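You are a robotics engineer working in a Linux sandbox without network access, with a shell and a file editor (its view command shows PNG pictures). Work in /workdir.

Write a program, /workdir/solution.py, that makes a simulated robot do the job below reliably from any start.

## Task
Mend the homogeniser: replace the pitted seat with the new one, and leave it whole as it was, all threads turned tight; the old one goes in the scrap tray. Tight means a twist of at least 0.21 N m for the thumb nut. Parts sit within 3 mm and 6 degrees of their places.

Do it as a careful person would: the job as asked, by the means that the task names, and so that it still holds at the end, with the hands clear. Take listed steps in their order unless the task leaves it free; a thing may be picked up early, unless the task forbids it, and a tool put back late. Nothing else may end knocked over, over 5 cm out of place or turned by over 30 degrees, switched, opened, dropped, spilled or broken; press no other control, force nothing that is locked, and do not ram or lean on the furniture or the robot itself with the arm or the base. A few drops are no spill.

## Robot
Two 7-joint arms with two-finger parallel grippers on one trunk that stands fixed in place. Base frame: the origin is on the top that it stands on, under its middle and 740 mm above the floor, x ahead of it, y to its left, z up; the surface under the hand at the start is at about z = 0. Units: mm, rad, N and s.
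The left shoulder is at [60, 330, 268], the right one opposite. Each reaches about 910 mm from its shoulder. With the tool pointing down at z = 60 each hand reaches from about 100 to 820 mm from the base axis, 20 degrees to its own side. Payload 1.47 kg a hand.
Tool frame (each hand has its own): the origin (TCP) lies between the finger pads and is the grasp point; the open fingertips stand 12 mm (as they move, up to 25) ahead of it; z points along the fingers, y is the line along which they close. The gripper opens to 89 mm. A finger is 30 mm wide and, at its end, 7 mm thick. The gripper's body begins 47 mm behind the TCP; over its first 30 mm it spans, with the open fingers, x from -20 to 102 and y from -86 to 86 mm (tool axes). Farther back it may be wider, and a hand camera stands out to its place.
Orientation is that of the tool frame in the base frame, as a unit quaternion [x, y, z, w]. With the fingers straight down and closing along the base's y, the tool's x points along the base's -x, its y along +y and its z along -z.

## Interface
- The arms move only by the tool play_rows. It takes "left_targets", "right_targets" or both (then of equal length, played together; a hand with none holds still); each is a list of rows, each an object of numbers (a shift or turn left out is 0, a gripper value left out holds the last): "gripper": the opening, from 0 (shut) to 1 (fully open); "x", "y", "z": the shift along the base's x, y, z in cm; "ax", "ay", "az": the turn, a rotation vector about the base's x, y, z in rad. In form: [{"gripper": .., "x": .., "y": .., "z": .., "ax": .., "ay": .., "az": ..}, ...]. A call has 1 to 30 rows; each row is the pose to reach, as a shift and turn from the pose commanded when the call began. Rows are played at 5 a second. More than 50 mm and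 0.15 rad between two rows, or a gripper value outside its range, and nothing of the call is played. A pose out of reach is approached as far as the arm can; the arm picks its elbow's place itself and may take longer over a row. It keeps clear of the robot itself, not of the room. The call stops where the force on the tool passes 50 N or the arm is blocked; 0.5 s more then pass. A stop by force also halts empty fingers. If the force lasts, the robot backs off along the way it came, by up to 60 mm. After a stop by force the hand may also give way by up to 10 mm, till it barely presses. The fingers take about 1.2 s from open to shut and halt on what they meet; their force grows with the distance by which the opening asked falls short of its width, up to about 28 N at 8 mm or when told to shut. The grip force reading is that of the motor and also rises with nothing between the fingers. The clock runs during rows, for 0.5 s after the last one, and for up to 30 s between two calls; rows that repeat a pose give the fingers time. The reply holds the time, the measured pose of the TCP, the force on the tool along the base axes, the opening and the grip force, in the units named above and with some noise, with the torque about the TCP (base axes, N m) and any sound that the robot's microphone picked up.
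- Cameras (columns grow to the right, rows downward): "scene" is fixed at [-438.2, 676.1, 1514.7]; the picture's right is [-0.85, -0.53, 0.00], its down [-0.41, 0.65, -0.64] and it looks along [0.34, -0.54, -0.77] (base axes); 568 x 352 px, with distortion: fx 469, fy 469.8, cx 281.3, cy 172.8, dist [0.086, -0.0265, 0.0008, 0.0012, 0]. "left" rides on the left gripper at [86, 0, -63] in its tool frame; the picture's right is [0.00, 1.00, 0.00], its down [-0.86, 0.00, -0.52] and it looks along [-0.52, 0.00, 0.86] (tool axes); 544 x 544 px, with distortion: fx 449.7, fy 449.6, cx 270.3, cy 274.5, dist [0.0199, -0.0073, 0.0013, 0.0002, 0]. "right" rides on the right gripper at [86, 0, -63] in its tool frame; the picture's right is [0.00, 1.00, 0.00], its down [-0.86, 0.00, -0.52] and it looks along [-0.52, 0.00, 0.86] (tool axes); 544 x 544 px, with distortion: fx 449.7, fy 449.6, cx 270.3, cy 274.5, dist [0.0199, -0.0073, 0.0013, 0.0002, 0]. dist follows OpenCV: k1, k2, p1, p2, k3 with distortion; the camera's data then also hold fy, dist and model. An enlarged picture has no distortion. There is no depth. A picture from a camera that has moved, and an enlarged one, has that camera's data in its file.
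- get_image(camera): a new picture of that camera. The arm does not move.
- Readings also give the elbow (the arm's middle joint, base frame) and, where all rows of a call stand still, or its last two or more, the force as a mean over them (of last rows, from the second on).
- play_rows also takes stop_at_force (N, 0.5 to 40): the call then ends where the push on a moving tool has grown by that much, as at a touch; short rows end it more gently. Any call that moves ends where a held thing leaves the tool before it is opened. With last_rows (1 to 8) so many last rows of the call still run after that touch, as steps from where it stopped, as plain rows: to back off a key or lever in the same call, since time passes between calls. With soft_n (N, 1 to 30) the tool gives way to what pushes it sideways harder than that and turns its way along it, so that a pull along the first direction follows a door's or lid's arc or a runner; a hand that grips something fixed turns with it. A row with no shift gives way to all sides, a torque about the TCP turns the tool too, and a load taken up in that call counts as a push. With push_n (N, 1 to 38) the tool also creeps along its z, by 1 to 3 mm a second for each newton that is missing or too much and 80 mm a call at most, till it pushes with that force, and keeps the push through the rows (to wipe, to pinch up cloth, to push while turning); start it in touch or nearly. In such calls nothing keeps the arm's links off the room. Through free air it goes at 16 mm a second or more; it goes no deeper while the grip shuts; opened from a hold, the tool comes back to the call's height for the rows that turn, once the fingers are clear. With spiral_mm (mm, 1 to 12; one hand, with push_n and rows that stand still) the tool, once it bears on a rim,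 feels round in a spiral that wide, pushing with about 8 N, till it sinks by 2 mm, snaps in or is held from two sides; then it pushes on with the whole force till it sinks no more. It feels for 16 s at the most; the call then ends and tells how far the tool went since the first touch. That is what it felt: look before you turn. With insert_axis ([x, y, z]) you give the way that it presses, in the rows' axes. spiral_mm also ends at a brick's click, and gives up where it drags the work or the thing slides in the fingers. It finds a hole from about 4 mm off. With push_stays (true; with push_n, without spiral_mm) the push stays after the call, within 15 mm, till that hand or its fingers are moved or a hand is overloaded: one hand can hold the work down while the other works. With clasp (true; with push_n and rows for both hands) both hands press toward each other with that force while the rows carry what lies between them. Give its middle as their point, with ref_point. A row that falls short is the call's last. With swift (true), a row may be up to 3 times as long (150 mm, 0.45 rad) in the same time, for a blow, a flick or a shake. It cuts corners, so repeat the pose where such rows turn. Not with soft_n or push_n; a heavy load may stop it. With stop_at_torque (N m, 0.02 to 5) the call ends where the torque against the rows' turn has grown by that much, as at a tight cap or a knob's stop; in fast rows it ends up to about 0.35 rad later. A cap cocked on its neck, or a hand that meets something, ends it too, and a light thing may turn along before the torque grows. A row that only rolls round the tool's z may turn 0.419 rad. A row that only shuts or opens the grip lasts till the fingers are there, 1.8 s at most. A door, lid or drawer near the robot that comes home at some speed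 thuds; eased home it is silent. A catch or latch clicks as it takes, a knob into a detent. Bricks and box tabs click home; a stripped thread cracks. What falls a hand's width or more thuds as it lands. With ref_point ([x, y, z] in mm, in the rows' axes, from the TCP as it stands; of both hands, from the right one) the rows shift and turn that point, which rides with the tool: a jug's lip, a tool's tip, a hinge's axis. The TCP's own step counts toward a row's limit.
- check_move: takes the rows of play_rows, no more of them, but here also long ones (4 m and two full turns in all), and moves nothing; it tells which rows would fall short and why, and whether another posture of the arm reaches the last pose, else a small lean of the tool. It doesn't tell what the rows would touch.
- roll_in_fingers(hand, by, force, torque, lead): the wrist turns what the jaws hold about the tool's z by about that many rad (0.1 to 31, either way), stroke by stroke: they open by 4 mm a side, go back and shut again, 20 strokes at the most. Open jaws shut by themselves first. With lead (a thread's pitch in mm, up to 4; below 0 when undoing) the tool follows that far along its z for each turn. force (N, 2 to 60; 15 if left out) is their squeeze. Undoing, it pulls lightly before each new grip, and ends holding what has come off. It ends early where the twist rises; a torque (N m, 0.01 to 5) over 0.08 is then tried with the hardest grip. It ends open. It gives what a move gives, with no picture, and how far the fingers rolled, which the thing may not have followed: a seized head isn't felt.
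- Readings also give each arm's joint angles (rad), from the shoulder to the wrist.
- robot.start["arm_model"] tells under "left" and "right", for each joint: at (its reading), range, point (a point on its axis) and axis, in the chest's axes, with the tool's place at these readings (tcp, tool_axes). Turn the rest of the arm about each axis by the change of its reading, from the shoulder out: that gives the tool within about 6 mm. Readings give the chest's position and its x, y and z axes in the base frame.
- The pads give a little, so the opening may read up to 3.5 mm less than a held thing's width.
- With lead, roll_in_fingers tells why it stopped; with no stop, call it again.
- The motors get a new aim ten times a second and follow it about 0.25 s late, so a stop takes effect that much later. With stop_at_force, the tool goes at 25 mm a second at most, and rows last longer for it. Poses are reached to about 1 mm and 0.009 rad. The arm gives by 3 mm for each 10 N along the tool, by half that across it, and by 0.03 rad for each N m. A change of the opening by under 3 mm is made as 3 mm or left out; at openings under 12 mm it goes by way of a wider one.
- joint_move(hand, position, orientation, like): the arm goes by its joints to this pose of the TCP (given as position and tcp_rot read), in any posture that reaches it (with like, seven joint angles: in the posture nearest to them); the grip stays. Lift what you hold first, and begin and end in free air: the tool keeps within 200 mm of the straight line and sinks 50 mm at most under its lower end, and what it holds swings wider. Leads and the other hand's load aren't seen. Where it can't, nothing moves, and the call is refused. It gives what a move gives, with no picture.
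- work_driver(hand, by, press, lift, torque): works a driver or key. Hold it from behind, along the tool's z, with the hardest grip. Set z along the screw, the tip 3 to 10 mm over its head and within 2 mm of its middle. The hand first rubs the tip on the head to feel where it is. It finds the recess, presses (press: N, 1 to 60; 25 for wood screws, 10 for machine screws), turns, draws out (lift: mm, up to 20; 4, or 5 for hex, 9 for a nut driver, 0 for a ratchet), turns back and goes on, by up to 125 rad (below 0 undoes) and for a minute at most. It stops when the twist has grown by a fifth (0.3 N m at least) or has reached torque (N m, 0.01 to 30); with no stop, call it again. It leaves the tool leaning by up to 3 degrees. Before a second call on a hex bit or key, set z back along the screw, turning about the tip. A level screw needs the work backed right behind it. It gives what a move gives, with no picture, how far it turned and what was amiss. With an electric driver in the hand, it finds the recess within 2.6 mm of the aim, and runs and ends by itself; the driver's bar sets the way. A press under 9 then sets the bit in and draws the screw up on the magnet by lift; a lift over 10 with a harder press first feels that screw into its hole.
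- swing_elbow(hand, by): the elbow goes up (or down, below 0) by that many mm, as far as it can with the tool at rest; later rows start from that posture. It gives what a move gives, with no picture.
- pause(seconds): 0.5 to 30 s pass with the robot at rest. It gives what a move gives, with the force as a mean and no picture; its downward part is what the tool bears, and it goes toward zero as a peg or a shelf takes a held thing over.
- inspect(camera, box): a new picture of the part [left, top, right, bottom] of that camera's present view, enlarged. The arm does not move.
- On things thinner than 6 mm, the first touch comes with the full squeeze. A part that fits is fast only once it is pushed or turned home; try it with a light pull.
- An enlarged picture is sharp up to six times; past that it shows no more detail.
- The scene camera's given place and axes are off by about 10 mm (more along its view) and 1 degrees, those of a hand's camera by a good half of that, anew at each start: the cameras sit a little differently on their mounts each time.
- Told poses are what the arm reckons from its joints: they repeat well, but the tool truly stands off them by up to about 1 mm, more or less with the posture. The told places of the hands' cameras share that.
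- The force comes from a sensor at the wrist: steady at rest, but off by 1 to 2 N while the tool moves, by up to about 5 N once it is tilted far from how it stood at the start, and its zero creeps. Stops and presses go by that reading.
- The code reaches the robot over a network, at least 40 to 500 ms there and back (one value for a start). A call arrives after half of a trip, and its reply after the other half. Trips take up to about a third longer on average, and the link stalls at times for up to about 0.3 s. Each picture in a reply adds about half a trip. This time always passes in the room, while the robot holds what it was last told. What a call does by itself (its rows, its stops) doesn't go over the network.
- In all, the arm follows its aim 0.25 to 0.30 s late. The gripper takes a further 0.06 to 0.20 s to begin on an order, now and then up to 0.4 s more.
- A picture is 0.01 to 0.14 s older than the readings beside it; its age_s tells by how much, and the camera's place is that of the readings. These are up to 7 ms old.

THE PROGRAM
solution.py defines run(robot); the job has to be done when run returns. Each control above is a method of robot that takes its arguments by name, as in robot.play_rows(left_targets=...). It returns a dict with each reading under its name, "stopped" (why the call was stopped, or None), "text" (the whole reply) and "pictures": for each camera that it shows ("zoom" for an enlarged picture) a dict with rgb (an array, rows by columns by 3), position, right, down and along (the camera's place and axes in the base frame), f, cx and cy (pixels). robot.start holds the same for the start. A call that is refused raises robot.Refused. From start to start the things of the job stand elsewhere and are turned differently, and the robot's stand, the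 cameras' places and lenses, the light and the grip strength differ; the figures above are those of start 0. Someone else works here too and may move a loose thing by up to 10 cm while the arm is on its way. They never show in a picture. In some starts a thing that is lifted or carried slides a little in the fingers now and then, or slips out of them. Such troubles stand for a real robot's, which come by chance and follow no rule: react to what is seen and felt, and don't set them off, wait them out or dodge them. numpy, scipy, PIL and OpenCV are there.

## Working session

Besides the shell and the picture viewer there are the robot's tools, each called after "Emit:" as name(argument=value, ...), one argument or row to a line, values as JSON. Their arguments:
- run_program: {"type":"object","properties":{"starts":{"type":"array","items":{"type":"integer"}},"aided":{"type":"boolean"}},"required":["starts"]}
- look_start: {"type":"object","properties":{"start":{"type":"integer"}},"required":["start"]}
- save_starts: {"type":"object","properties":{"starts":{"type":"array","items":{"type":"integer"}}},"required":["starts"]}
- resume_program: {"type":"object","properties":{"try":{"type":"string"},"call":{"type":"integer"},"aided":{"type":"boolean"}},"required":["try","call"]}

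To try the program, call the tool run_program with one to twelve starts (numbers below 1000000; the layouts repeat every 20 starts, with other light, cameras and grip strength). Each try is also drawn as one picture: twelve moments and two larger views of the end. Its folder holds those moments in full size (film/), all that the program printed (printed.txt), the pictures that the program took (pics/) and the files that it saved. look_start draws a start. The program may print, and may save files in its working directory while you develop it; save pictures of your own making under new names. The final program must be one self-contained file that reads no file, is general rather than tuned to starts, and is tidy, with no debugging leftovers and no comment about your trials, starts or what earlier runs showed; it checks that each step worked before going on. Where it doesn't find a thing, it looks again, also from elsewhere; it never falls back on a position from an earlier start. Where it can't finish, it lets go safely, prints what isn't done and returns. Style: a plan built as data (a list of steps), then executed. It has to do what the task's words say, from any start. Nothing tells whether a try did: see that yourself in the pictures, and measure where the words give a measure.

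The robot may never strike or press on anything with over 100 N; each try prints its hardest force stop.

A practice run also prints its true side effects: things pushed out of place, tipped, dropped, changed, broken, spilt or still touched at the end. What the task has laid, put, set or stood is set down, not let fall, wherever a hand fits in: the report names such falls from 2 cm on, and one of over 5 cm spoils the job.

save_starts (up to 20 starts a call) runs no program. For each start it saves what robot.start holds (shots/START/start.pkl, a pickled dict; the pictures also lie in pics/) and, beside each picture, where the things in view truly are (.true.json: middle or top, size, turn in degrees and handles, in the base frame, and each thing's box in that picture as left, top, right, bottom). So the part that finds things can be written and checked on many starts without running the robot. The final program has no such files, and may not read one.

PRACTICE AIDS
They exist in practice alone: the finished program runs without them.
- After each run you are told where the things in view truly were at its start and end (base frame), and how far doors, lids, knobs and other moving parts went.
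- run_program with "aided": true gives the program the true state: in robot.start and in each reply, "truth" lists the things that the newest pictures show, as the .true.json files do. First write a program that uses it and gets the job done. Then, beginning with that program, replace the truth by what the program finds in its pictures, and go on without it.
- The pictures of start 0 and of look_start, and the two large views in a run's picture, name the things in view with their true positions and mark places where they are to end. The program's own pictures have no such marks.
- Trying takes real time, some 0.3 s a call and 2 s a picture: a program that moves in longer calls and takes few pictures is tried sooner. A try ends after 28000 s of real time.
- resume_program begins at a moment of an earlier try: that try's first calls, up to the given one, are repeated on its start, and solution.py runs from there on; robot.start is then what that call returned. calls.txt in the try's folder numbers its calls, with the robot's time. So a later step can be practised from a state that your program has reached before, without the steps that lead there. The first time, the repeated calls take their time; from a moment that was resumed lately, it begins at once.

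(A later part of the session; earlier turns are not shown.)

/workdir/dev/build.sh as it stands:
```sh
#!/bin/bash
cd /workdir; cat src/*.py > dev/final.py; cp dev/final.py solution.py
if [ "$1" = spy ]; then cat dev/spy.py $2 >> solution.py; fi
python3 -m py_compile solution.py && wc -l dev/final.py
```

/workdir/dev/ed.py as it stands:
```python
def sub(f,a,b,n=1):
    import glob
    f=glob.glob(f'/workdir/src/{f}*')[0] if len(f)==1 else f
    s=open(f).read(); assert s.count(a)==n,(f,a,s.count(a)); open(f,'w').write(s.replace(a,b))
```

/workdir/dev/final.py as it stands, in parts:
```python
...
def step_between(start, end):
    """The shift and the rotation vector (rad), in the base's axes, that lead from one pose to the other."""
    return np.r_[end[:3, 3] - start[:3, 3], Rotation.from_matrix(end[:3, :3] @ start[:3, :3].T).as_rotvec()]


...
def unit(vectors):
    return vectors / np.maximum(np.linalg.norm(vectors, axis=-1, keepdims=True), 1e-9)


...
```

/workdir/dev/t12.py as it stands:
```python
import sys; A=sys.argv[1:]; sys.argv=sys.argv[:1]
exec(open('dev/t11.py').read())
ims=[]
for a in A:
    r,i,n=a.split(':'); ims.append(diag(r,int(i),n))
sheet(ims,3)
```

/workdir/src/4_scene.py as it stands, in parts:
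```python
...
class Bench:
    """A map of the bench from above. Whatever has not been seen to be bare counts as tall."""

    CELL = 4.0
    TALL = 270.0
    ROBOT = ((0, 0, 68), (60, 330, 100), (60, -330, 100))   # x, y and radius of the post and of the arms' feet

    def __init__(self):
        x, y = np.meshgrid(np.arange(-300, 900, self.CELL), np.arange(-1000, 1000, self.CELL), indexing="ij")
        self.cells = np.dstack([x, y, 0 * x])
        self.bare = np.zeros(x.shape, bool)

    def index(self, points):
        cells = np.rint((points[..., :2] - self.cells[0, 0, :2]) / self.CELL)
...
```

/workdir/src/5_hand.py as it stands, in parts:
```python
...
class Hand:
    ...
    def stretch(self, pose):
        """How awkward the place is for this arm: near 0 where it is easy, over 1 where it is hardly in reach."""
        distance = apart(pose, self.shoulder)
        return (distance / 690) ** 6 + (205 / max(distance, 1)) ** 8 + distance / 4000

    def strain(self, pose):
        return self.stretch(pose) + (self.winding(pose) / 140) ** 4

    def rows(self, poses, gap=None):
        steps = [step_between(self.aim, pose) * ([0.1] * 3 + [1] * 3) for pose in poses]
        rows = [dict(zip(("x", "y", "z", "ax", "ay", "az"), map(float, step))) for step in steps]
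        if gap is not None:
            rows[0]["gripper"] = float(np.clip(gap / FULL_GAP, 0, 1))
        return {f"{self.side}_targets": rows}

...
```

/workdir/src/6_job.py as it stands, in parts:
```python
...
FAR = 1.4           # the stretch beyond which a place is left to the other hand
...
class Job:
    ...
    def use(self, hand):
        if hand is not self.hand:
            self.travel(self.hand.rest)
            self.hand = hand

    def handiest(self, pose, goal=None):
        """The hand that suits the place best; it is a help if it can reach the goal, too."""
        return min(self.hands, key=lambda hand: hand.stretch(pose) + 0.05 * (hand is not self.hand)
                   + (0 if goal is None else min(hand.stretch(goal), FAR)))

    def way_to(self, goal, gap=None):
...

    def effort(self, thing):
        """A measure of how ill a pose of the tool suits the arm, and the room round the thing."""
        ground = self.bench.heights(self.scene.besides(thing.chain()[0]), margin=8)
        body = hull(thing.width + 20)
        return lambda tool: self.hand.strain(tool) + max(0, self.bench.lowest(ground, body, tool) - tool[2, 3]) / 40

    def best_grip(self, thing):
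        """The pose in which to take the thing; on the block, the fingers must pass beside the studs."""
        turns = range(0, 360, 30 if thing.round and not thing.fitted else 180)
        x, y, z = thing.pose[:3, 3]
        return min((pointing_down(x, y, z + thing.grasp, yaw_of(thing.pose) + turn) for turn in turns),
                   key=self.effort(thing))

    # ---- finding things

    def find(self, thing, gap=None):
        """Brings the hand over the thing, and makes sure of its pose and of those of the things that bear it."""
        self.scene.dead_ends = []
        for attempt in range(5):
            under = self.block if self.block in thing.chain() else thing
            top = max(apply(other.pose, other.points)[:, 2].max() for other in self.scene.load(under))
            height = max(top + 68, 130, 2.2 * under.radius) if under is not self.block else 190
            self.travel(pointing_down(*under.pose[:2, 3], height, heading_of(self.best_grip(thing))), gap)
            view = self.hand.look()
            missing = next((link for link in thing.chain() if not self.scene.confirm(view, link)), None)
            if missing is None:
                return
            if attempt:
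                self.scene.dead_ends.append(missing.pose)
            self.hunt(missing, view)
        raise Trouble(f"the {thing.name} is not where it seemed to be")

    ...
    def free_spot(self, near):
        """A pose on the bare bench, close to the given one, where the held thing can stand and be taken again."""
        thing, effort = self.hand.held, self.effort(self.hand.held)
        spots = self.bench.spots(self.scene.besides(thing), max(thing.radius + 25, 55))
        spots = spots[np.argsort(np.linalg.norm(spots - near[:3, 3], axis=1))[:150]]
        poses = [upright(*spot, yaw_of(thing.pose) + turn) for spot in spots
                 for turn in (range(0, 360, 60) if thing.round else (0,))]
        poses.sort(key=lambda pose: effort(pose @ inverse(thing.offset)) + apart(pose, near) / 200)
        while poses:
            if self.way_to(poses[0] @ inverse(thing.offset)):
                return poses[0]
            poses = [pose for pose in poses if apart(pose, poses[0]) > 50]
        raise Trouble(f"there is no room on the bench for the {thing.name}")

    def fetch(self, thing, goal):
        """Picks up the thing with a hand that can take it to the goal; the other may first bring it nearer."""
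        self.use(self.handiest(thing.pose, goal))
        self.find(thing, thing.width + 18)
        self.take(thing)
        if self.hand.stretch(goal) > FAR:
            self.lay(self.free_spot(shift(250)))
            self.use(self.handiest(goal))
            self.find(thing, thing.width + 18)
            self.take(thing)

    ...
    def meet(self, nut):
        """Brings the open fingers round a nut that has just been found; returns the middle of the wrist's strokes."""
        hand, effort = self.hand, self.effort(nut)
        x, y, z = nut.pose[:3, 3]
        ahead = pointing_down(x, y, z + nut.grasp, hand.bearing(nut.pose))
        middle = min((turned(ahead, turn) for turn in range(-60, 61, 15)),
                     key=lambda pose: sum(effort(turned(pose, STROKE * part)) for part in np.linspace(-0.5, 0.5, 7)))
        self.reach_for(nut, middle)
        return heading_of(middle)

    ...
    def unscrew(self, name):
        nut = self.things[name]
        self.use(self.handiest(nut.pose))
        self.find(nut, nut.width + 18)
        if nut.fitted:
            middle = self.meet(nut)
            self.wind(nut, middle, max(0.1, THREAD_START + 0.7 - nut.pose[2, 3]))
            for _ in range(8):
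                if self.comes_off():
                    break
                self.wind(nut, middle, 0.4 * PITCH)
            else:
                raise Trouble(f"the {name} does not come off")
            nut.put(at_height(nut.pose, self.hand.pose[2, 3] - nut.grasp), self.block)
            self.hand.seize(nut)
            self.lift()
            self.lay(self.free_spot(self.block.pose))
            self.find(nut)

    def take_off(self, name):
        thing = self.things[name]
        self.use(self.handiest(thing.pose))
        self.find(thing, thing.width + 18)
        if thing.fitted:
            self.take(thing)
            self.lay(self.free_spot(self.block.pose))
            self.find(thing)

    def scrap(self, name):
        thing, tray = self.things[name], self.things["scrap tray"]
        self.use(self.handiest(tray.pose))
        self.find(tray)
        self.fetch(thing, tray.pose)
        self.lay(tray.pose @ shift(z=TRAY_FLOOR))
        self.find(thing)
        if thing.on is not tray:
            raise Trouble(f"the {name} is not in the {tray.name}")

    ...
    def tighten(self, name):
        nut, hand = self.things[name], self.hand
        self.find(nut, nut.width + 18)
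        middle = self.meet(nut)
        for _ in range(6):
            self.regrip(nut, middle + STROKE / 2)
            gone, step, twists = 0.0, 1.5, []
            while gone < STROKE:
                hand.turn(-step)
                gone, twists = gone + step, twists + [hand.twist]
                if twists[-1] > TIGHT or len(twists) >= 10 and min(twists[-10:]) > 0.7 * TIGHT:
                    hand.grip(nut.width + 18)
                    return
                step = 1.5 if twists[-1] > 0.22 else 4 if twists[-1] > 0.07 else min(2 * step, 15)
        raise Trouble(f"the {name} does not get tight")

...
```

Emit:
run_program(
  starts=[17,9,1,2,15,3],
  aided=true,
)

```text
start 17: the program ran to its end; ended at 16 s after 100 calls; force stops 0; side effects: none; picture: runs/017_start17/film.png
truly, at the start (base frame, mm): homogeniser block middle [124.0, -27.0, 61.0], turned -92.0 degrees; valve guide middle [124.0, -27.0, 44.0], turned -92.0 degrees; valve plunger middle [124.0, -27.0, 77.0], turned -92.0 degrees; valve spring middle [124.0, -27.0, 82.0], turned -92.0 degrees; yoke middle [124.0, -27.0, 100.0], turned -92.0 degrees; thumb nut middle [125.0, 13.0, 114.0], turned -92.0 degrees; thumb nut middle [123.0, -67.0, 114.0], turned -92.0 degrees; scrap top [343.0, -158.0, 4.0], turned -113.0 degrees; leaflet middle [537.0, 259.0, 133.0], turned -102.0 degrees; scrap tray middle [343.0, -158.0, 9.0], turned -113.0 degrees; wipes pack middle [585.0, -270.0, 38.0], turned -90.0 degrees
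truly, at the end (base frame, mm): homogeniser block middle [124.0, -27.0, 61.0], turned -92.0 degrees; valve guide middle [124.0, -27.0, 44.0], turned -92.0 degrees; valve plunger middle [124.0, -27.0, 77.0], turned -92.0 degrees; valve spring middle [124.0, -27.0, 82.0], turned -92.0 degrees; yoke middle [124.0, -27.0, 100.0], turned -92.0 degrees; thumb nut middle [125.0, 13.0, 114.0], turned -92.0 degrees; thumb nut middle [123.0, -67.0, 114.0], turned -92.0 degrees; scrap top [343.0, -158.0, 4.0], turned -113.0 degrees; leaflet middle [537.0, 259.0, 133.0], turned -102.0 degrees; scrap tray middle [343.0, -158.0, 9.0], turned -113.0 degrees; wipes pack middle [585.0, -270.0, 38.0], turned -90.0 degrees
0 survey : the left hand has no way to [330. 620. 400.]
3 survey : the left hand has no way to [330. 620. 400.]
6 survey : the left hand has no way to [330. 620. 400.]
9 survey : the left hand has no way to [330. 620. 400.]
11 survey : the left hand has no way to [330. 620. 400.]
14 stand clear : the left hand has no way to [330. 620. 400.]
14 Not done: survey; calibrate left; calibrate right; unscrew first nut; unscrew second nut; take_off yoke; take_off guide; scrap pitted seat; fit new seat; fit guide; fit plunger; fit spring; fit yoke; fit second nut; fit first nut; run_down first nut; run_down second nut; tighten second nut; tighten first nut; tighten second nut; inspect yoke first nut second nut

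start 9: the program ran to its end; ended at 59 s after 92 calls; force stops 0; side effects: none; picture: runs/017_start9/film.png
truly, at the start (base frame, mm): homogeniser block middle [256.0, -240.0, 61.0], turned -93.0 degrees; new seat middle [312.0, 273.0, 13.0], turned -90.0 degrees; valve guide middle [256.0, -240.0, 44.0], turned -93.0 degrees; valve plunger middle [256.0, -240.0, 77.0], turned -93.0 degrees; valve spring middle [256.0, -240.0, 82.0], turned -93.0 degrees; yoke middle [256.0, -240.0, 100.0], turned -92.0 degrees; thumb nut middle [254.0, -280.0, 114.0], turned -93.0 degrees; scrap top [283.0, -561.0, 4.0], turned -106.0 degrees; leaflet middle [503.0, -150.0, 133.0], turned -110.0 degrees; scrap tray middle [283.0, -561.0, 9.0], turned -106.0 degrees; wipes pack middle [585.0, -620.0, 38.0], turned -90.0 degrees; spares tray middle [320.0, 272.0, 9.0], turned -90.0 degrees
truly, at the end (base frame, mm): homogeniser block middle [256.0, -240.0, 61.0], turned -93.0 degrees; new seat middle [312.0, 273.0, 13.0], turned -90.0 degrees; valve guide middle [256.0, -240.0, 44.0], turned -93.0 degrees; valve plunger middle [256.0, -240.0, 77.0], turned -93.0 degrees; valve spring middle [256.0, -240.0, 82.0], turned -93.0 degrees; yoke middle [256.0, -240.0, 100.0], turned -92.0 degrees; thumb nut middle [254.0, -280.0, 114.0], turned -93.0 degrees; scrap top [283.0, -561.0, 4.0], turned -106.0 degrees; scrap tray middle [283.0, -561.0, 9.0], turned -106.0 degrees; wipes pack middle [585.0, -620.0, 38.0], turned -90.0 degrees
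9 survey : the right hand has no way to [ 300. -130.  420.]
17 survey : the right hand has no way to [ 300. -130.  420.]
24 survey : the right hand has no way to [ 300. -130.  420.]
32 survey : the right hand has no way to [ 300. -130.  420.]
39 survey : the right hand has no way to [ 300. -130.  420.]
59 Not done: survey; calibrate left; calibrate right; unscrew first nut; unscrew second nut; take_off yoke; take_off guide; scrap pitted seat; fit new seat; fit guide; fit plunger; fit spring; fit yoke; fit second nut; fit first nut; run_down first nut; run_down second nut; tighten second nut; tighten first nut; tighten second nut; inspect yoke first nut second nut

start 1: the program ran to its end; ended at 458 s after 312 calls; force stops 0; side effects: none; picture: runs/017_start1/film.png
truly, at the start (base frame, mm): homogeniser block middle [298.0, -115.0, 61.0], turned -74.0 degrees; new seat middle [348.0, 299.0, 13.0], turned -88.0 degrees; valve guide middle [298.0, -115.0, 44.0], turned -74.0 degrees; valve plunger middle [298.0, -115.0, 77.0], turned -74.0 degrees; yoke middle [298.0, -115.0, 100.0], turned -73.0 degrees; thumb nut middle [287.0, -77.0, 114.0], turned -74.0 degrees; thumb nut middle [309.0, -153.0, 114.0], turned -74.0 degrees; scrap top [330.0, -428.0, 4.0], turned -103.0 degrees; leaflet middle [521.0, -71.0, 133.0], turned -83.0 degrees; scrap tray middle [330.0, -428.0, 9.0], turned -103.0 degrees; wipes pack middle [635.0, -520.0, 38.0], turned -90.0 degrees
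truly, at the end (base frame, mm): homogeniser block middle [298.0, -115.0, 61.0], turned -74.0 degrees; new seat middle [348.0, 299.0, 13.0], turned -88.0 degrees; valve guide middle [298.0, -115.0, 44.0], turned -74.0 degrees; valve plunger middle [298.0, -115.0, 77.0], turned -74.0 degrees; valve spring middle [298.0, -115.0, 82.0], turned -74.0 degrees; yoke middle [359.0, -279.0, 6.0], turned -73.0 degrees; thumb nut middle [159.0, -61.0, 9.0], turned 17.0 degrees; thumb nut middle [240.0, 20.0, 9.0], turned 132.0 degrees; scrap top [330.0, -428.0, 4.0], turned -103.0 degrees; scrap tray middle [330.0, -428.0, 9.0], turned -103.0 degrees
421 take off yoke: the right hand has no way to [ 360. -280.  130.]
428 take off yoke: the right hand has no way to [ 360. -280.  130.]
434 take off yoke: the right hand has no way to [ 360. -280.  130.]
439 take off yoke: the right hand has no way to [ 360. -280.  130.]
444 take off yoke: the right hand has no way to [ 360. -280.  130.]
458 Not done: take_off yoke; take_off guide; scrap pitted seat; fit new seat; fit guide; fit plunger; fit spring; fit yoke; fit second nut; fit first nut; run_down first nut; run_down second nut; tighten second nut; tighten first nut; tighten second nut; inspect yoke first nut second nut

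start 2: the program ran to its end; ended at 548 s after 383 calls; force stops 0; side effects: none; picture: runs/017_start2/film.png
truly, at the start (base frame, mm): homogeniser block middle [289.0, -150.0, 61.0], turned -115.0 degrees; valve guide middle [289.0, -150.0, 44.0], turned -115.0 degrees; valve plunger middle [289.0, -150.0, 77.0], turned -115.0 degrees; valve spring middle [289.0, -150.0, 82.0], turned -115.0 degrees; yoke middle [289.0, -150.0, 100.0], turned -115.0 degrees; thumb nut middle [306.0, -114.0, 114.0], turned -115.0 degrees; thumb nut middle [272.0, -186.0, 114.0], turned -115.0 degrees; scrap top [328.0, -466.0, 4.0], turned -99.0 degrees; scrap tray middle [328.0, -466.0, 9.0], turned -99.0 degrees; leaflet middle [505.0, -133.0, 133.0], turned -89.0 degrees; wipes pack middle [585.0, -570.0, 38.0], turned -90.0 degrees
truly, at the end (base frame, mm): homogeniser block middle [289.0, -150.0, 61.0], turned -115.0 degrees; new seat middle [288.0, -150.0, 33.0], turned 155.0 degrees; valve guide middle [121.0, -117.0, 14.0], turned -115.0 degrees; valve plunger middle [121.0, -117.0, 43.0], turned -115.0 degrees; valve spring middle [121.0, -118.0, 48.0], turned -115.0 degrees; yoke middle [181.0, 42.0, 6.0], turned -115.0 degrees; thumb nut middle [202.0, -59.0, 9.0], turned -44.0 degrees; thumb nut middle [281.0, 22.0, 9.0], turned 135.0 degrees; pitted seat middle [329.0, -470.0, 13.0], turned 150.0 degrees; scrap top [329.0, -466.0, 4.0], turned -99.0 degrees; scrap tray middle [329.0, -466.0, 9.0], turned -99.0 degrees; wipes pack middle [585.0, -570.0, 38.0], turned -90.0 degrees
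517 fit guide: the left hand has no way to [ 121. -118.  150.]
521 fit guide: the left hand has no way to [ 121. -118.  150.]
524 fit guide: the left hand has no way to [ 121. -118.  150.]
528 fit guide: the left hand has no way to [ 121. -118.  150.]
531 fit guide: the left hand has no way to [ 121. -118.  150.]
548 Not done: fit guide; fit plunger; fit spring; fit yoke; fit second nut; fit first nut; run_down first nut; run_down second nut; tighten second nut; tighten first nut; tighten second nut; inspect yoke first nut second nut

start 15: the program ran to its end; ended at 34 s after 100 calls; force stops 0; side effects: none; picture: runs/017_start15/film.png
truly, at the start (base frame, mm): homogeniser block middle [160.0, 135.0, 61.0], turned -120.0 degrees; new seat middle [272.0, 615.0, 13.0], turned -90.0 degrees; valve guide middle [160.0, 135.0, 44.0], turned -120.0 degrees; valve plunger middle [160.0, 135.0, 77.0], turned -120.0 degrees; valve spring middle [160.0, 135.0, 82.0], turned -120.0 degrees; yoke middle [160.0, 135.0, 100.0], turned -120.0 degrees; thumb nut middle [180.0, 170.0, 114.0], turned -120.0 degrees; thumb nut middle [140.0, 100.0, 114.0], turned -120.0 degrees; scrap top [331.0, -265.0, 4.0], turned -93.0 degrees; leaflet middle [497.0, 261.0, 133.0], turned -81.0 degrees; spares tray middle [280.0, 615.0, 9.0], turned -90.0 degrees; glove pack middle [585.0, 670.0, 38.0], turned -90.0 degrees; wipes pack middle [585.0, -270.0, 38.0], turned -90.0 degrees; scrap tray middle [331.0, -265.0, 9.0], turned -93.0 degrees
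truly, at the end (base frame, mm): homogeniser block middle [160.0, 135.0, 61.0], turned -120.0 degrees; new seat middle [272.0, 615.0, 13.0], turned -90.0 degrees; valve guide middle [160.0, 135.0, 44.0], turned -120.0 degrees; valve plunger middle [160.0, 135.0, 77.0], turned -120.0 degrees; valve spring middle [160.0, 135.0, 82.0], turned -120.0 degrees; yoke middle [160.0, 135.0, 100.0], turned -120.0 degrees; thumb nut middle [180.0, 170.0, 114.0], turned -120.0 degrees; thumb nut middle [140.0, 100.0, 114.0], turned -120.0 degrees; scrap top [331.0, -265.0, 4.0], turned -93.0 degrees; leaflet middle [497.0, 261.0, 133.0], turned -81.0 degrees; spares tray middle [280.0, 615.0, 9.0], turned -90.0 degrees; glove pack middle [585.0, 670.0, 38.0], turned -90.0 degrees; wipes pack middle [585.0, -270.0, 38.0], turned -90.0 degrees; scrap tray middle [331.0, -265.0, 9.0], turned -93.0 degrees
0 survey : the left hand has no way to [330. 620. 400.]
6 survey : the left hand has no way to [330. 620. 400.]
12 survey : the left hand has no way to [330. 620. 400.]
18 survey : the left hand has no way to [330. 620. 400.]
24 survey : the left hand has no way to [330. 620. 400.]
30 stand clear : the left hand has no way to [330. 620. 400.]
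30 Not done: survey; calibrate left; calibrate right; unscrew first nut; unscrew second nut; take_off yoke; take_off guide; scrap pitted seat; fit new seat; fit guide; fit plunger; fit spring; fit yoke; fit second nut; fit first nut; run_down first nut; run_down second nut; tighten second nut; tighten first nut; tighten second nut; inspect yoke first nut second nut

start 3: the program ran to its end; ended at 43 s after 93 calls; force stops 0; side effects: none; picture: runs/017_start3/film.png
truly, at the start (base frame, mm): homogeniser block middle [334.0, -244.0, 61.0], turned -123.0 degrees; new seat middle [349.0, 235.0, 13.0], turned -88.0 degrees; valve guide middle [334.0, -244.0, 44.0], turned -123.0 degrees; valve plunger middle [334.0, -244.0, 77.0], turned -123.0 degrees; yoke middle [334.0, -244.0, 100.0], turned -123.0 degrees; thumb nut middle [356.0, -211.0, 114.0], turned -123.0 degrees; thumb nut middle [312.0, -277.0, 114.0], turned -123.0 degrees; scrap top [372.0, -533.0, 4.0], turned -64.0 degrees; leaflet middle [583.0, -127.0, 133.0], turned -98.0 degrees; scrap tray middle [372.0, -533.0, 9.0], turned -64.0 degrees; spares tray middle [357.0, 235.0, 9.0], turned -88.0 degrees
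truly, at the end (base frame, mm): homogeniser block middle [334.0, -244.0, 61.0], turned -123.0 degrees; new seat middle [349.0, 235.0, 13.0], turned -88.0 degrees; valve guide middle [334.0, -244.0, 44.0], turned -123.0 degrees; valve plunger middle [334.0, -244.0, 77.0], turned -123.0 degrees; yoke middle [334.0, -244.0, 100.0], turned -123.0 degrees; thumb nut middle [356.0, -211.0, 114.0], turned -123.0 degrees; thumb nut middle [312.0, -277.0, 114.0], turned -123.0 degrees; scrap top [372.0, -533.0, 4.0], turned -64.0 degrees; scrap tray middle [372.0, -533.0, 9.0], turned -64.0 degrees
12 survey : the right hand has no way to [ 300. -130.  420.]
16 survey : the right hand has no way to [ 300. -130.  420.]
20 survey : the right hand has no way to [ 300. -130.  420.]
24 survey : the right hand has no way to [ 300. -130.  420.]
28 survey : the right hand has no way to [ 300. -130.  420.]
43 Not done: survey; calibrate left; calibrate right; unscrew first nut; unscrew second nut; take_off yoke; take_off guide; scrap pitted seat; fit new seat; fit guide; fit plunger; fit spring; fit yoke; fit second nut; fit first nut; run_down first nut; run_down second nut; tighten second nut; tighten first nut; tighten second nut; inspect yoke first nut second nut
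```

```bash
cd /workdir && for s in 17 9 1 2 15 3; do echo == $s; grep -m1 -B4 -A2 CHECK runs/017_start$s/log.txt | cut -c1-250; done; echo; grep -h -B1 -A1 " swin" runs/017_*/log.txt | cut -c1-200 | head -30
```

```text
== 17
   0.0    state at call 0
   0.0 STEP survey cpu 0
   0.0 CHECK left hand would fall short: row 29 (row 29: the arm would meet the robot's body; short by 9.0 mm and 2.845 rad; another posture of the arm reaches the last pose)
   0.0 CHECK left hand would fall short: row 29 (row 29: the arm would meet the robot's body; short by 18.0 mm and 2.793 rad; another posture of the arm reaches the last pose)
   0.0 CHECK left hand would fall short: row 29 (row 29: the arm would meet the robot's body; short by 6.0 mm and 2.845 rad; another posture of the arm reaches the last pose)
== 9
   0.0    state at call 0
   0.0 STEP survey cpu 0
   7.2   #2 l play30 [338.5,523.1,387.8] h-26 F[0.2,0.0,0.0] Tz0.0 g88.7 J[-10,-27,-18,115,-8,91,-53]  
   9.1   #3 l play5 [329.1,620.2,399.7] h0 F[0.0,-0.1,-0.1] Tz0.0 g88.7 J[-17,-16,-25,103,-6,91,-41]  
   9.1 CHECK right hand would fall short: row 24 (row 24: the arm would meet the robot's body; short by 7.0 mm and 2.461 rad; another posture of the arm reaches the last pose)
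   9.1 CHECK right hand would fall short: row 22, 23, 24 (row 22: the arm would meet the robot's body; short by 12.0 mm and 2.129 rad; another posture of the arm reaches the last pose)
   9.1 CHECK right hand would fall short: row 24 (row 24: the arm would meet the robot's body; short by 5.0 mm and 2.478 rad; another posture of the arm reaches the last pose)
== 1
   0.0    state at call 0
   0.0 STEP survey cpu 0
   0.0 CHECK left hand would fall short: row 17 (row 17: the arm would meet the robot's body; short by 18.0 mm and 2.793 rad; another posture of the arm reaches the last pose)
   7.1   #3 l play30 [364.1,259.3,392.1] h-22 F[-0.2,0.0,0.0] Tz0.0 g88.8 J[9,-30,3,118,1,92,-11]  
  11.8   #4 l play20 [329.4,620.4,400.1] h0 F[0.0,0.0,-0.2] Tz0.02 g88.8 J[-7,-17,-33,103,-9,92,-38]  
== 2
 516.7     see block 0.83 (289.5,-150.0,0.0 y65.2 t0.0) err [ 0.5  0.  -0.5] true yaw -115.0 tilt 0 
 516.7     see new seat 0.76 (289.4,-149.9,23.0 y65.2 t0.0) err [ 1.4  0.1 -1. ] true yaw 155.0 tilt 0 
 516.7    state at call 295
 516.7 STEP fit guide cpu 27
 516.7 CHECK left hand would fall short: row 8, 9, 10 (row 8: the arm would meet the other arm; short by 20.0 mm and 0.0 rad; no clear posture reaches the last pose from here; it does with the tool turned by [-0.2
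 516.7 CHECK left hand would fall short: row 8, 9, 10 (row 8: the arm would meet the other arm; short by 20.0 mm and 0.0 rad; no clear posture reaches the last pose from here; it does with the tool turned by [-0.2
 516.7 CHECK left hand would fall short: row 8, 9, 10 (row 8: the arm would meet the other arm; short by 20.0 mm and 0.0 rad; no clear posture reaches the last pose from here; it does with the tool turned by [-0.2
== 15
   0.0    state at call 0
   0.0 STEP survey cpu 0
   0.0 CHECK left hand would fall short: row 24 (row 24: joint 1, 7 at its end (1 is at the shoulder); short by 2.0 mm and 1.361 rad; another posture of the arm reaches the last pose)
   0.0 CHECK left hand would fall short: row 19, 20, 21, 22, 23, 24 (row 19: joint 1, 7 at its end (1 is at the shoulder); short by 3.0 mm and 1.361 rad; another posture of the arm reaches the last pose)
   0.0 CHECK left hand would fall short: row 24 (row 24: joint 1, 7 at its end (1 is at the shoulder); short by 2.0 mm and 1.344 rad; another posture of the arm reaches the last pose)
== 3
   0.0    state at call 0
   0.0 STEP survey cpu 0
   0.0 CHECK left hand would fall short: row 17 (row 17: the arm would meet the robot's body; short by 18.0 mm and 2.793 rad; another posture of the arm reaches the last pose)
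   7.0   #3 l play30 [404.0,259.1,339.9] h-22 F[-0.3,0.3,0.0] Tz-0.01 g88.9 J[11,-25,0,122,0,82,-10]  
  11.9   #4 l play20 [329.1,620.1,400.6] h0 F[0.0,0.1,0.2] Tz-0.01 g88.9 J[-4,-18,-35,103,-10,92,-37]  
```

```bash
cd /workdir && awk '/STEP take_off yoke/{f=1} f' runs/017_start1/log.txt | head -30 | cut -c1-330; grep -h "SPIRAL\|see .* HELD" -A0 runs/017_start2/log.txt | cut -c1-120; grep -c swin runs/017_*/log.txt; grep mount runs/017_*/log.txt
```

```text
 396.8 STEP take_off yoke cpu 22
 400.1   #209 r play9 [297.8,-115.2,190.1] h106 F[-0.6,0.9,-0.5] Tz-0.02 g43.5 J[44,-27,-1,149,-1,58,-63]  
 400.1   look 20
 400.1     see block 0.87 (298.2,-114.8,0.0 y-74.2 t0.0) err [ 0.2  0.2 -0.5] true yaw -74.0 tilt 0 
 400.1     see yoke 0.86 (298.2,-115.9,91.7 y-73.7 t0.5) err [ 0.2 -0.8 -2.3] true yaw -73.0 tilt 0 
 401.9   #212 r play1 [297.7,-115.4,190.0] h106 F[-0.6,0.4,-0.5] Tz-0.02 g43.5 J[44,-27,-1,149,-1,58,-63]  
 403.0   #213 r play2 [297.8,-115.8,155.6] h106 F[-0.9,0.2,-0.2] Tz-0.01 g43.5 J[44,-24,-1,153,-1,51,-63]  
 405.7   #214 r play10 [297.9,-115.8,118.0] h106 F[-0.8,0.1,-0.3] Tz-0.02 g43.5 J[43,-19,-1,156,-1,43,-63]  
 407.2   #215 r play1 [298.0,-115.6,118.2] h106 F[-0.8,0.3,-0.3] Tz-0.01 g26.0 J[43,-19,-1,156,-1,43,-63]  
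 409.6   #216 r play8 [298.2,-116.0,155.8] h106 F[-1.0,0.3,-2.8] Tz-0.01 g26.0 J[43,-24,-1,153,-1,51,-63]  
 414.6   #219 r play19 [359.5,-279.6,56.6] h106 F[-1.0,0.6,-2.6] Tz-0.01 g26.0 J[31,-12,-23,162,-10,29,-89]  
 414.6   look 21
 414.6     see yoke 0.90 (359.8,-280.8,30.5 y-74.5 t0.8) err [ 0.8 -0.7 -1.5] true yaw -74.0 tilt 0 HELD
 416.5   #221 r play3 [359.3,-279.8,38.3] h107 F[-0.9,0.2,-2.6] Tz-0.01 g26.0 J[32,-8,-25,163,-7,25,-92]  
 418.4   #222 r play5 [359.2,-279.4,25.4] h107 F[-0.6,0.5,-2.5] Tz-0.01 g26.0 J[33,-4,-25,163,-4,21,-94] stopped in row 5 (right hand): the force on the tool changed by as much as was asked; the  
 419.7   #223 r play1 [359.4,-279.4,25.4] h107 F[-0.6,0.4,-0.6] Tz-0.02 g43.5 J[33,-4,-25,163,-4,21,-94]  
 421.2   #224 r play4 [359.5,-279.2,65.7] h107 F[-1.0,0.0,-0.3] Tz-0.02 g43.5 J[30,-14,-23,162,-10,32,-90]  
 421.2 CHECK right hand would fall short: row 24 (row 24: joint 2, 7 at its end (1 is at the shoulder); short by 2.0 mm and 0.663 rad; another posture of the arm reaches the last pose)
 421.2 CHECK right hand would fall short: row 19, 20, 21, 22, 23, 24 (row 19: joint 2, 7 at its end (1 is at the shoulder); short by 1.0 mm and 0.75 rad; another posture of the arm reaches the last pose)
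 421.2 CHECK right hand would fall short: row 24, 25 (row 24: joint 2, 7 at its end (1 is at the shoulder); short by 5.0 mm and 0.489 rad; another posture of the arm reaches the last pose)
 421.2 CHECK right hand would fall short: row 25, 26 (row 25: joint 2, 7 at its end (1 is at the shoulder); short by 4.0 mm and 0.489 rad; another posture of the arm reaches the last pose)
 421.2 CHECK right hand would fall short: row 21, 22, 23, 24, 25, 26, 27 (row 21: joint 2, 7 at its end (1 is at the shoulder); short by 4.0 mm and 0.489 rad; another posture of the arm reaches the last pose)
 421.2 CHECK right hand would fall short: row 26, 27 (row 26: joint 2, 7 at its end (1 is at the shoulder); short by 4.0 mm and 0.489 rad; another posture of the arm reaches the last pose)
 421.2 CHECK right hand would fall short: row 26, 27, 28 (row 26: the arm would meet the robot's body; short by 0.0 mm and 0.262 rad; another posture of the arm reaches the last pose)
 421.2 CHECK right hand would fall short: row 27, 28, 29 (row 27: the arm would meet the robot's body; short by 1.0 mm and 0.227 rad; another posture of the arm reaches the last pose)
 421.2 CHECK right hand would fall short: row 21, 22, 23, 24, 25, 26, 27, 28, 29 (row 21: the arm would meet the robot's body; short by 0.0 mm and 0.454 rad; another posture of the arm reaches the last pose)
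 421.2 CHECK right hand would fall short: row 21, 22, 23, 24, 25, 26, 27, 28, 29 (row 21: joint 7 at its end (1 is at the shoulder); short by 1.0 mm and 0.733 rad; another posture of the arm reaches the last pose)
 421.2 CHECK right hand would fall short: row 27, 28, 29 (row 27: the arm would meet the robot's body; short by 1.0 mm and 0.227 rad; another posture of the arm reaches the last pose)
 421.2 CHECK right hand would fall short: row 27, 28, 29 (row 27: the arm would meet the robot's body; short by 1.0 mm and 0.227 rad; another posture of the arm reaches the last pose)
 421.2 CHECK right hand would fall short: row 24 (row 24: joint 2, 7 at its end (1 is at the shoulder); short by 3.0 mm and 0.663 rad; another posture of the arm reaches the last pose)
 233.9     see first nut 0.88 (198.8,-60.9,28.9 y50.2 t0.8) err [-1.3 -1.  -0.6] true yaw -44.0 tilt 0 HELD
--
 363.9     see second nut 0.86 (279.8,19.1,29.4 y56.0 t1.1) err [-1.2 -1.  -0.1] true yaw 136.0 tilt 0 HELD
--
 387.8     see yoke 0.89 (179.5,40.3,30.4 y64.7 t0.6) err [-1.5 -1.7 -0.6] true yaw -115.0 tilt 0 HELD
--
 416.6     see guide 0.96 (119.9,-120.3,31.1 y64.7 t0.2) err [-0.1 -1.4 -0.9] true yaw -115.0 tilt 0 HELD
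--
 469.5     see pitted seat 0.93 (326.2,-466.7,32.8 y-38.8 t0.8) err [-1.8  1.3 -1.2] true yaw 150.0 tilt 0 HELD
--
 502.3     see new seat 0.86 (289.4,-150.3,127.2 y-115.3 t0.5) err [ 1.4  1.6 -0.8] true yaw 155.0 tilt 0 HELD
--
 512.5 SPIRAL
runs/017_start1/log.txt:0
runs/017_start15/log.txt:0
runs/017_start17/log.txt:0
runs/017_start2/log.txt:0
runs/017_start3/log.txt:0
runs/017_start9/log.txt:0
runs/017_start1/log.txt:  83.5 mount left [ 1.63  0.74 -2.8  -0.36  0.    0.08] (298.0,-115.3,0.0 y-73.7 t0.0)
runs/017_start1/log.txt: 121.5 mount right [-0.93  5.99 -5.51  0.57  0.07  0.73] (297.9,-115.3,0.0 y-74.2 t0.0)
runs/017_start2/log.txt:  77.0 mount left [-1.89  0.56 -0.07  0.44  0.26  0.13] (289.4,-149.8,0.0 y65.1 t0.0)
runs/017_start2/log.txt: 113.4 mount right [ 1.71 -3.81  3.15  0.29  0.13  0.23] (288.3,-150.7,0.0 y64.8 t0.0)
```

```bash
cd /workdir && python3 - <<'E'
exec(open('dev/ed.py').read())
sub('5','''        steps = [step_between(self.aim, pose) * ([0.1] * 3 + [1] * 3) for pose in poses]
        rows = [dict(zip(("x", "y", "z", "ax", "ay", "az"), map(float, step))) for step in steps]
''','''        rows, turn = [], np.zeros(3)
        for pose in poses:
            step = step_between(self.aim, pose)
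            turn = min(step[3:], step[3:] - 2 * np.pi * unit(step[3:]), key=lambda way: np.linalg.norm(way - turn))
            rows.append(dict(zip(("x", "y", "z", "ax", "ay", "az"), map(float, (*step[:3] / 10, *turn)))))
''')
sub('4','(60, 330, 100), (60, -330, 100)','(60, 330, 130), (60, -330, 130)')
sub('6','''    def handiest(self, pose, goal=None):
        """The hand that suits the place best; it is a help if it can reach the goal, too."""
        return min(self.hands, key=lambda hand: hand.stretch(pose) + 0.05 * (hand is not self.hand)
                   + (0 if goal is None else min(hand.stretch(goal), FAR)))
''','''    def handiest(self, thing, goal=None):
        """The hand that can best take the thing; it is a help if it can reach the goal, too."""
        return min(self.hands, key=lambda hand: self.effort(thing, hand)(self.best_grip(thing, hand))
                   + 0.1 * (hand is not self.hand) + (0 if goal is None else min(hand.stretch(goal), FAR)))
''')
sub('6','def effort(self, thing):','def effort(self, thing, hand):')
sub('6','lambda tool: self.hand.strain(tool)','lambda tool: hand.strain(tool)')
sub('6','def best_grip(self, thing):','def best_grip(self, thing, hand):')
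sub('6','self.best_grip(thing)','self.best_grip(thing, self.hand)',2)
sub('6','''                   key=self.effort(thing))

    # ---- finding''','''                   key=self.effort(thing, hand))

    # ---- finding''')
sub('6','key=self.effort(thing))','key=self.effort(thing, self.hand))')
sub('6','self.effort(self.hand.held)','self.effort(self.hand.held, self.hand)')
sub('6','self.effort(nut)','self.effort(nut, self.hand)')
sub('6','self.handiest(thing.pose, goal)','self.handiest(thing, goal)')
sub('6','self.handiest(goal)','self.handiest(thing, goal)')
sub('6','self.handiest(thing.pose)','self.handiest(thing)',3)
sub('6','self.handiest(nut.pose)','self.handiest(nut)',2)
sub('6','self.handiest(tray.pose)','self.handiest(tray)')
sub('6','''        nut, hand = self.things[name], self.hand
        self.find(nut''','''        nut = self.things[name]
        self.use(self.handiest(nut))
        hand = self.hand
        self.find(nut''')
E
dev/build.sh spy; python3 dev/t12.py 015_start14:37:spring 015_start16:37:spring 015_start9:37:spring 2>&1 | tail -1; grep -h -B4 "see spring" runs/015_start{16,9}/log.txt | grep "look\|spring" | cut -c1-50
```

```text
1266 dev/final.py
 594.2   look 37
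 594.2     see spring 0.57 (236.0,-141.9,70.0 y60.
 651.5   look 37
 651.5     see spring 0.62 (256.0,-241.0,71.1 y86.
```

Emit:
run_program(
  starts=[17,9,1,2,15,3],
  aided=true,
)

```text
start 17: the program ran to its end; ended at 1031 s after 637 calls; force stops 0; side effects: none; picture: runs/018_start17/film.png
truly, at the start (base frame, mm): homogeniser block middle [124.0, -27.0, 61.0], turned -92.0 degrees; valve guide middle [124.0, -27.0, 44.0], turned -92.0 degrees; valve plunger middle [124.0, -27.0, 77.0], turned -92.0 degrees; valve spring middle [124.0, -27.0, 82.0], turned -92.0 degrees; yoke middle [124.0, -27.0, 100.0], turned -92.0 degrees; thumb nut middle [125.0, 13.0, 114.0], turned -92.0 degrees; thumb nut middle [123.0, -67.0, 114.0], turned -92.0 degrees; scrap top [343.0, -158.0, 4.0], turned -113.0 degrees; leaflet middle [537.0, 259.0, 133.0], turned -102.0 degrees; scrap tray middle [343.0, -158.0, 9.0], turned -113.0 degrees; wipes pack middle [585.0, -270.0, 38.0], turned -90.0 degrees
truly, at the end (base frame, mm): homogeniser block middle [124.0, -28.0, 61.0], turned -91.0 degrees; valve guide middle [124.0, -28.0, 44.0], turned -91.0 degrees; valve plunger middle [123.0, -28.0, 77.0], turned -92.0 degrees; valve spring middle [123.0, -28.0, 82.0], turned -92.0 degrees; yoke middle [123.0, -27.0, 100.0], turned -92.0 degrees; thumb nut middle [124.0, 12.0, 114.0], turned 94.0 degrees; thumb nut middle [123.0, -68.0, 115.0], turned 109.0 degrees; glove pack middle [585.0, 670.0, 38.0], turned -90.0 degrees; folded blue t-shirt middle [99.0, -662.0, 29.0], turned -89.0 degrees
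1031 The homogeniser is mended.

start 9: the program ran to its end; ended at 1508 s after 753 calls; force stops 0; side effects: none; picture: runs/018_start9/film.png
truly, at the start (base frame, mm): homogeniser block middle [256.0, -240.0, 61.0], turned -93.0 degrees; new seat middle [312.0, 273.0, 13.0], turned -90.0 degrees; valve guide middle [256.0, -240.0, 44.0], turned -93.0 degrees; valve plunger middle [256.0, -240.0, 77.0], turned -93.0 degrees; valve spring middle [256.0, -240.0, 82.0], turned -93.0 degrees; yoke middle [256.0, -240.0, 100.0], turned -92.0 degrees; thumb nut middle [254.0, -280.0, 114.0], turned -93.0 degrees; scrap top [283.0, -561.0, 4.0], turned -106.0 degrees; leaflet middle [503.0, -150.0, 133.0], turned -110.0 degrees; scrap tray middle [283.0, -561.0, 9.0], turned -106.0 degrees; wipes pack middle [585.0, -620.0, 38.0], turned -90.0 degrees; spares tray middle [320.0, 272.0, 9.0], turned -90.0 degrees
truly, at the end (base frame, mm): homogeniser block middle [256.0, -240.0, 61.0], turned -93.0 degrees; valve guide middle [256.0, -239.0, 44.0], turned -93.0 degrees; valve plunger middle [256.0, -239.0, 77.0], turned -94.0 degrees; valve spring middle [256.0, -240.0, 82.0], turned -94.0 degrees; yoke middle [256.0, -239.0, 100.0], turned -93.0 degrees; thumb nut middle [258.0, -200.0, 114.0], turned 78.0 degrees; thumb nut middle [254.0, -280.0, 115.0], turned -120.0 degrees; pitted seat middle [284.0, -563.0, 13.0], turned 134.0 degrees; scrap top [283.0, -562.0, 4.0], turned -106.0 degrees; scrap tray middle [283.0, -562.0, 9.0], turned -106.0 degrees; wipes pack middle [585.0, -620.0, 38.0], turned -90.0 degrees
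1162 run down second nut: the second nut does not run down its thread
1289 run down second nut: the second nut does not run down its thread
1508 The homogeniser is mended.

start 1: the program ran to its end; ended at 1086 s after 602 calls; force stops 0; side effects: none; picture: runs/018_start1/film.png
truly, at the start (base frame, mm): homogeniser block middle [298.0, -115.0, 61.0], turned -74.0 degrees; new seat middle [348.0, 299.0, 13.0], turned -88.0 degrees; valve guide middle [298.0, -115.0, 44.0], turned -74.0 degrees; valve plunger middle [298.0, -115.0, 77.0], turned -74.0 degrees; yoke middle [298.0, -115.0, 100.0], turned -73.0 degrees; thumb nut middle [287.0, -77.0, 114.0], turned -74.0 degrees; thumb nut middle [309.0, -153.0, 114.0], turned -74.0 degrees; scrap top [330.0, -428.0, 4.0], turned -103.0 degrees; leaflet middle [521.0, -71.0, 133.0], turned -83.0 degrees; scrap tray middle [330.0, -428.0, 9.0], turned -103.0 degrees; wipes pack middle [635.0, -520.0, 38.0], turned -90.0 degrees
truly, at the end (base frame, mm): homogeniser block middle [297.0, -114.0, 61.0], turned -74.0 degrees; valve guide middle [297.0, -114.0, 44.0], turned -75.0 degrees; valve plunger middle [297.0, -114.0, 77.0], turned -74.0 degrees; valve spring middle [297.0, -114.0, 82.0], turned -74.0 degrees; yoke middle [297.0, -115.0, 100.0], turned -74.0 degrees; thumb nut middle [286.0, -76.0, 114.0], turned 120.0 degrees; thumb nut middle [308.0, -153.0, 115.0], turned 163.0 degrees; pitted seat middle [332.0, -429.0, 13.0], turned 166.0 degrees; scrap top [331.0, -428.0, 4.0], turned -103.0 degrees; scrap tray middle [331.0, -428.0, 9.0], turned -103.0 degrees
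615 fit guide: the left hand could not go on (out of reach)
1086 The homogeniser is mended.

start 2: the program ran to its end; ended at 947 s after 581 calls; force stops 0; side effects: none; picture: runs/018_start2/film.png
truly, at the start (base frame, mm): homogeniser block middle [289.0, -150.0, 61.0], turned -115.0 degrees; valve guide middle [289.0, -150.0, 44.0], turned -115.0 degrees; valve plunger middle [289.0, -150.0, 77.0], turned -115.0 degrees; valve spring middle [289.0, -150.0, 82.0], turned -115.0 degrees; yoke middle [289.0, -150.0, 100.0], turned -115.0 degrees; thumb nut middle [306.0, -114.0, 114.0], turned -115.0 degrees; thumb nut middle [272.0, -186.0, 114.0], turned -115.0 degrees; scrap top [328.0, -466.0, 4.0], turned -99.0 degrees; scrap tray middle [328.0, -466.0, 9.0], turned -99.0 degrees; leaflet middle [505.0, -133.0, 133.0], turned -89.0 degrees; wipes pack middle [585.0, -570.0, 38.0], turned -90.0 degrees
truly, at the end (base frame, mm): homogeniser block middle [289.0, -150.0, 61.0], turned -115.0 degrees; new seat middle [289.0, -150.0, 33.0], turned -175.0 degrees; valve guide middle [290.0, -149.0, 44.0], turned -115.0 degrees; valve plunger middle [289.0, -149.0, 77.0], turned -115.0 degrees; valve spring middle [289.0, -149.0, 82.0], turned -115.0 degrees; yoke middle [289.0, -150.0, 100.0], turned -116.0 degrees; thumb nut middle [306.0, -114.0, 114.0], turned -86.0 degrees; thumb nut middle [272.0, -186.0, 114.0], turned 31.0 degrees; pitted seat middle [329.0, -470.0, 13.0], turned 141.0 degrees; scrap top [329.0, -466.0, 4.0], turned -99.0 degrees; scrap tray middle [329.0, -466.0, 9.0], turned -99.0 degrees; wipes pack middle [585.0, -570.0, 38.0], turned -90.0 degrees
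947 The homogeniser is mended.

start 15: the program ran to its end; ended at 1119 s after 612 calls; force stops 0; side effects: none; picture: runs/018_start15/film.png
truly, at the start (base frame, mm): homogeniser block middle [160.0, 135.0, 61.0], turned -120.0 degrees; new seat middle [272.0, 615.0, 13.0], turned -90.0 degrees; valve guide middle [160.0, 135.0, 44.0], turned -120.0 degrees; valve plunger middle [160.0, 135.0, 77.0], turned -120.0 degrees; valve spring middle [160.0, 135.0, 82.0], turned -120.0 degrees; yoke middle [160.0, 135.0, 100.0], turned -120.0 degrees; thumb nut middle [180.0, 170.0, 114.0], turned -120.0 degrees; thumb nut middle [140.0, 100.0, 114.0], turned -120.0 degrees; scrap top [331.0, -265.0, 4.0], turned -93.0 degrees; leaflet middle [497.0, 261.0, 133.0], turned -81.0 degrees; spares tray middle [280.0, 615.0, 9.0], turned -90.0 degrees; glove pack middle [585.0, 670.0, 38.0], turned -90.0 degrees; wipes pack middle [585.0, -270.0, 38.0], turned -90.0 degrees; scrap tray middle [331.0, -265.0, 9.0], turned -93.0 degrees
truly, at the end (base frame, mm): homogeniser block middle [159.0, 133.0, 61.0], turned -120.0 degrees; new seat middle [159.0, 133.0, 33.0], turned 92.0 degrees; valve guide middle [160.0, 134.0, 44.0], turned -120.0 degrees; valve plunger middle [160.0, 133.0, 77.0], turned -120.0 degrees; valve spring middle [160.0, 133.0, 82.0], turned -120.0 degrees; yoke middle [159.0, 132.0, 100.0], turned -120.0 degrees; thumb nut middle [179.0, 168.0, 114.0], turned -73.0 degrees; thumb nut middle [139.0, 98.0, 114.0], turned -113.0 degrees; pitted seat middle [333.0, -264.0, 13.0], turned -153.0 degrees; scrap top [331.0, -265.0, 4.0], turned -93.0 degrees; spares tray middle [280.0, 615.0, 9.0], turned -90.0 degrees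; folded blue t-shirt middle [99.0, -662.0, 29.0], turned -89.0 degrees; glove pack middle [585.0, 670.0, 38.0], turned -90.0 degrees
694 fit second nut: the right hand could not go on (out of reach)
742 fit first nut: the right hand could not go on (out of reach)
1119 The homogeniser is mended.

start 3: the program ran to its end; ended at 1025 s after 631 calls; force stops 0; side effects: none; picture: runs/018_start3/film.png
truly, at the start (base frame, mm): homogeniser block middle [334.0, -244.0, 61.0], turned -123.0 degrees; new seat middle [349.0, 235.0, 13.0], turned -88.0 degrees; valve guide middle [334.0, -244.0, 44.0], turned -123.0 degrees; valve plunger middle [334.0, -244.0, 77.0], turned -123.0 degrees; yoke middle [334.0, -244.0, 100.0], turned -123.0 degrees; thumb nut middle [356.0, -211.0, 114.0], turned -123.0 degrees; thumb nut middle [312.0, -277.0, 114.0], turned -123.0 degrees; scrap top [372.0, -533.0, 4.0], turned -64.0 degrees; leaflet middle [583.0, -127.0, 133.0], turned -98.0 degrees; scrap tray middle [372.0, -533.0, 9.0], turned -64.0 degrees; spares tray middle [357.0, 235.0, 9.0], turned -88.0 degrees
truly, at the end (base frame, mm): homogeniser block middle [334.0, -244.0, 61.0], turned -123.0 degrees; valve guide middle [334.0, -244.0, 44.0], turned -123.0 degrees; valve plunger middle [334.0, -243.0, 77.0], turned -123.0 degrees; valve spring middle [334.0, -243.0, 82.0], turned -123.0 degrees; yoke middle [334.0, -244.0, 100.0], turned -123.0 degrees; thumb nut middle [356.0, -211.0, 114.0], turned -87.0 degrees; thumb nut middle [312.0, -278.0, 114.0], turned 46.0 degrees; pitted seat middle [373.0, -534.0, 13.0], turned 147.0 degrees; scrap top [372.0, -533.0, 4.0], turned -64.0 degrees; scrap tray middle [372.0, -533.0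, 9.0], turned -64.0 degrees
1025 The homogeniser is mended.
```

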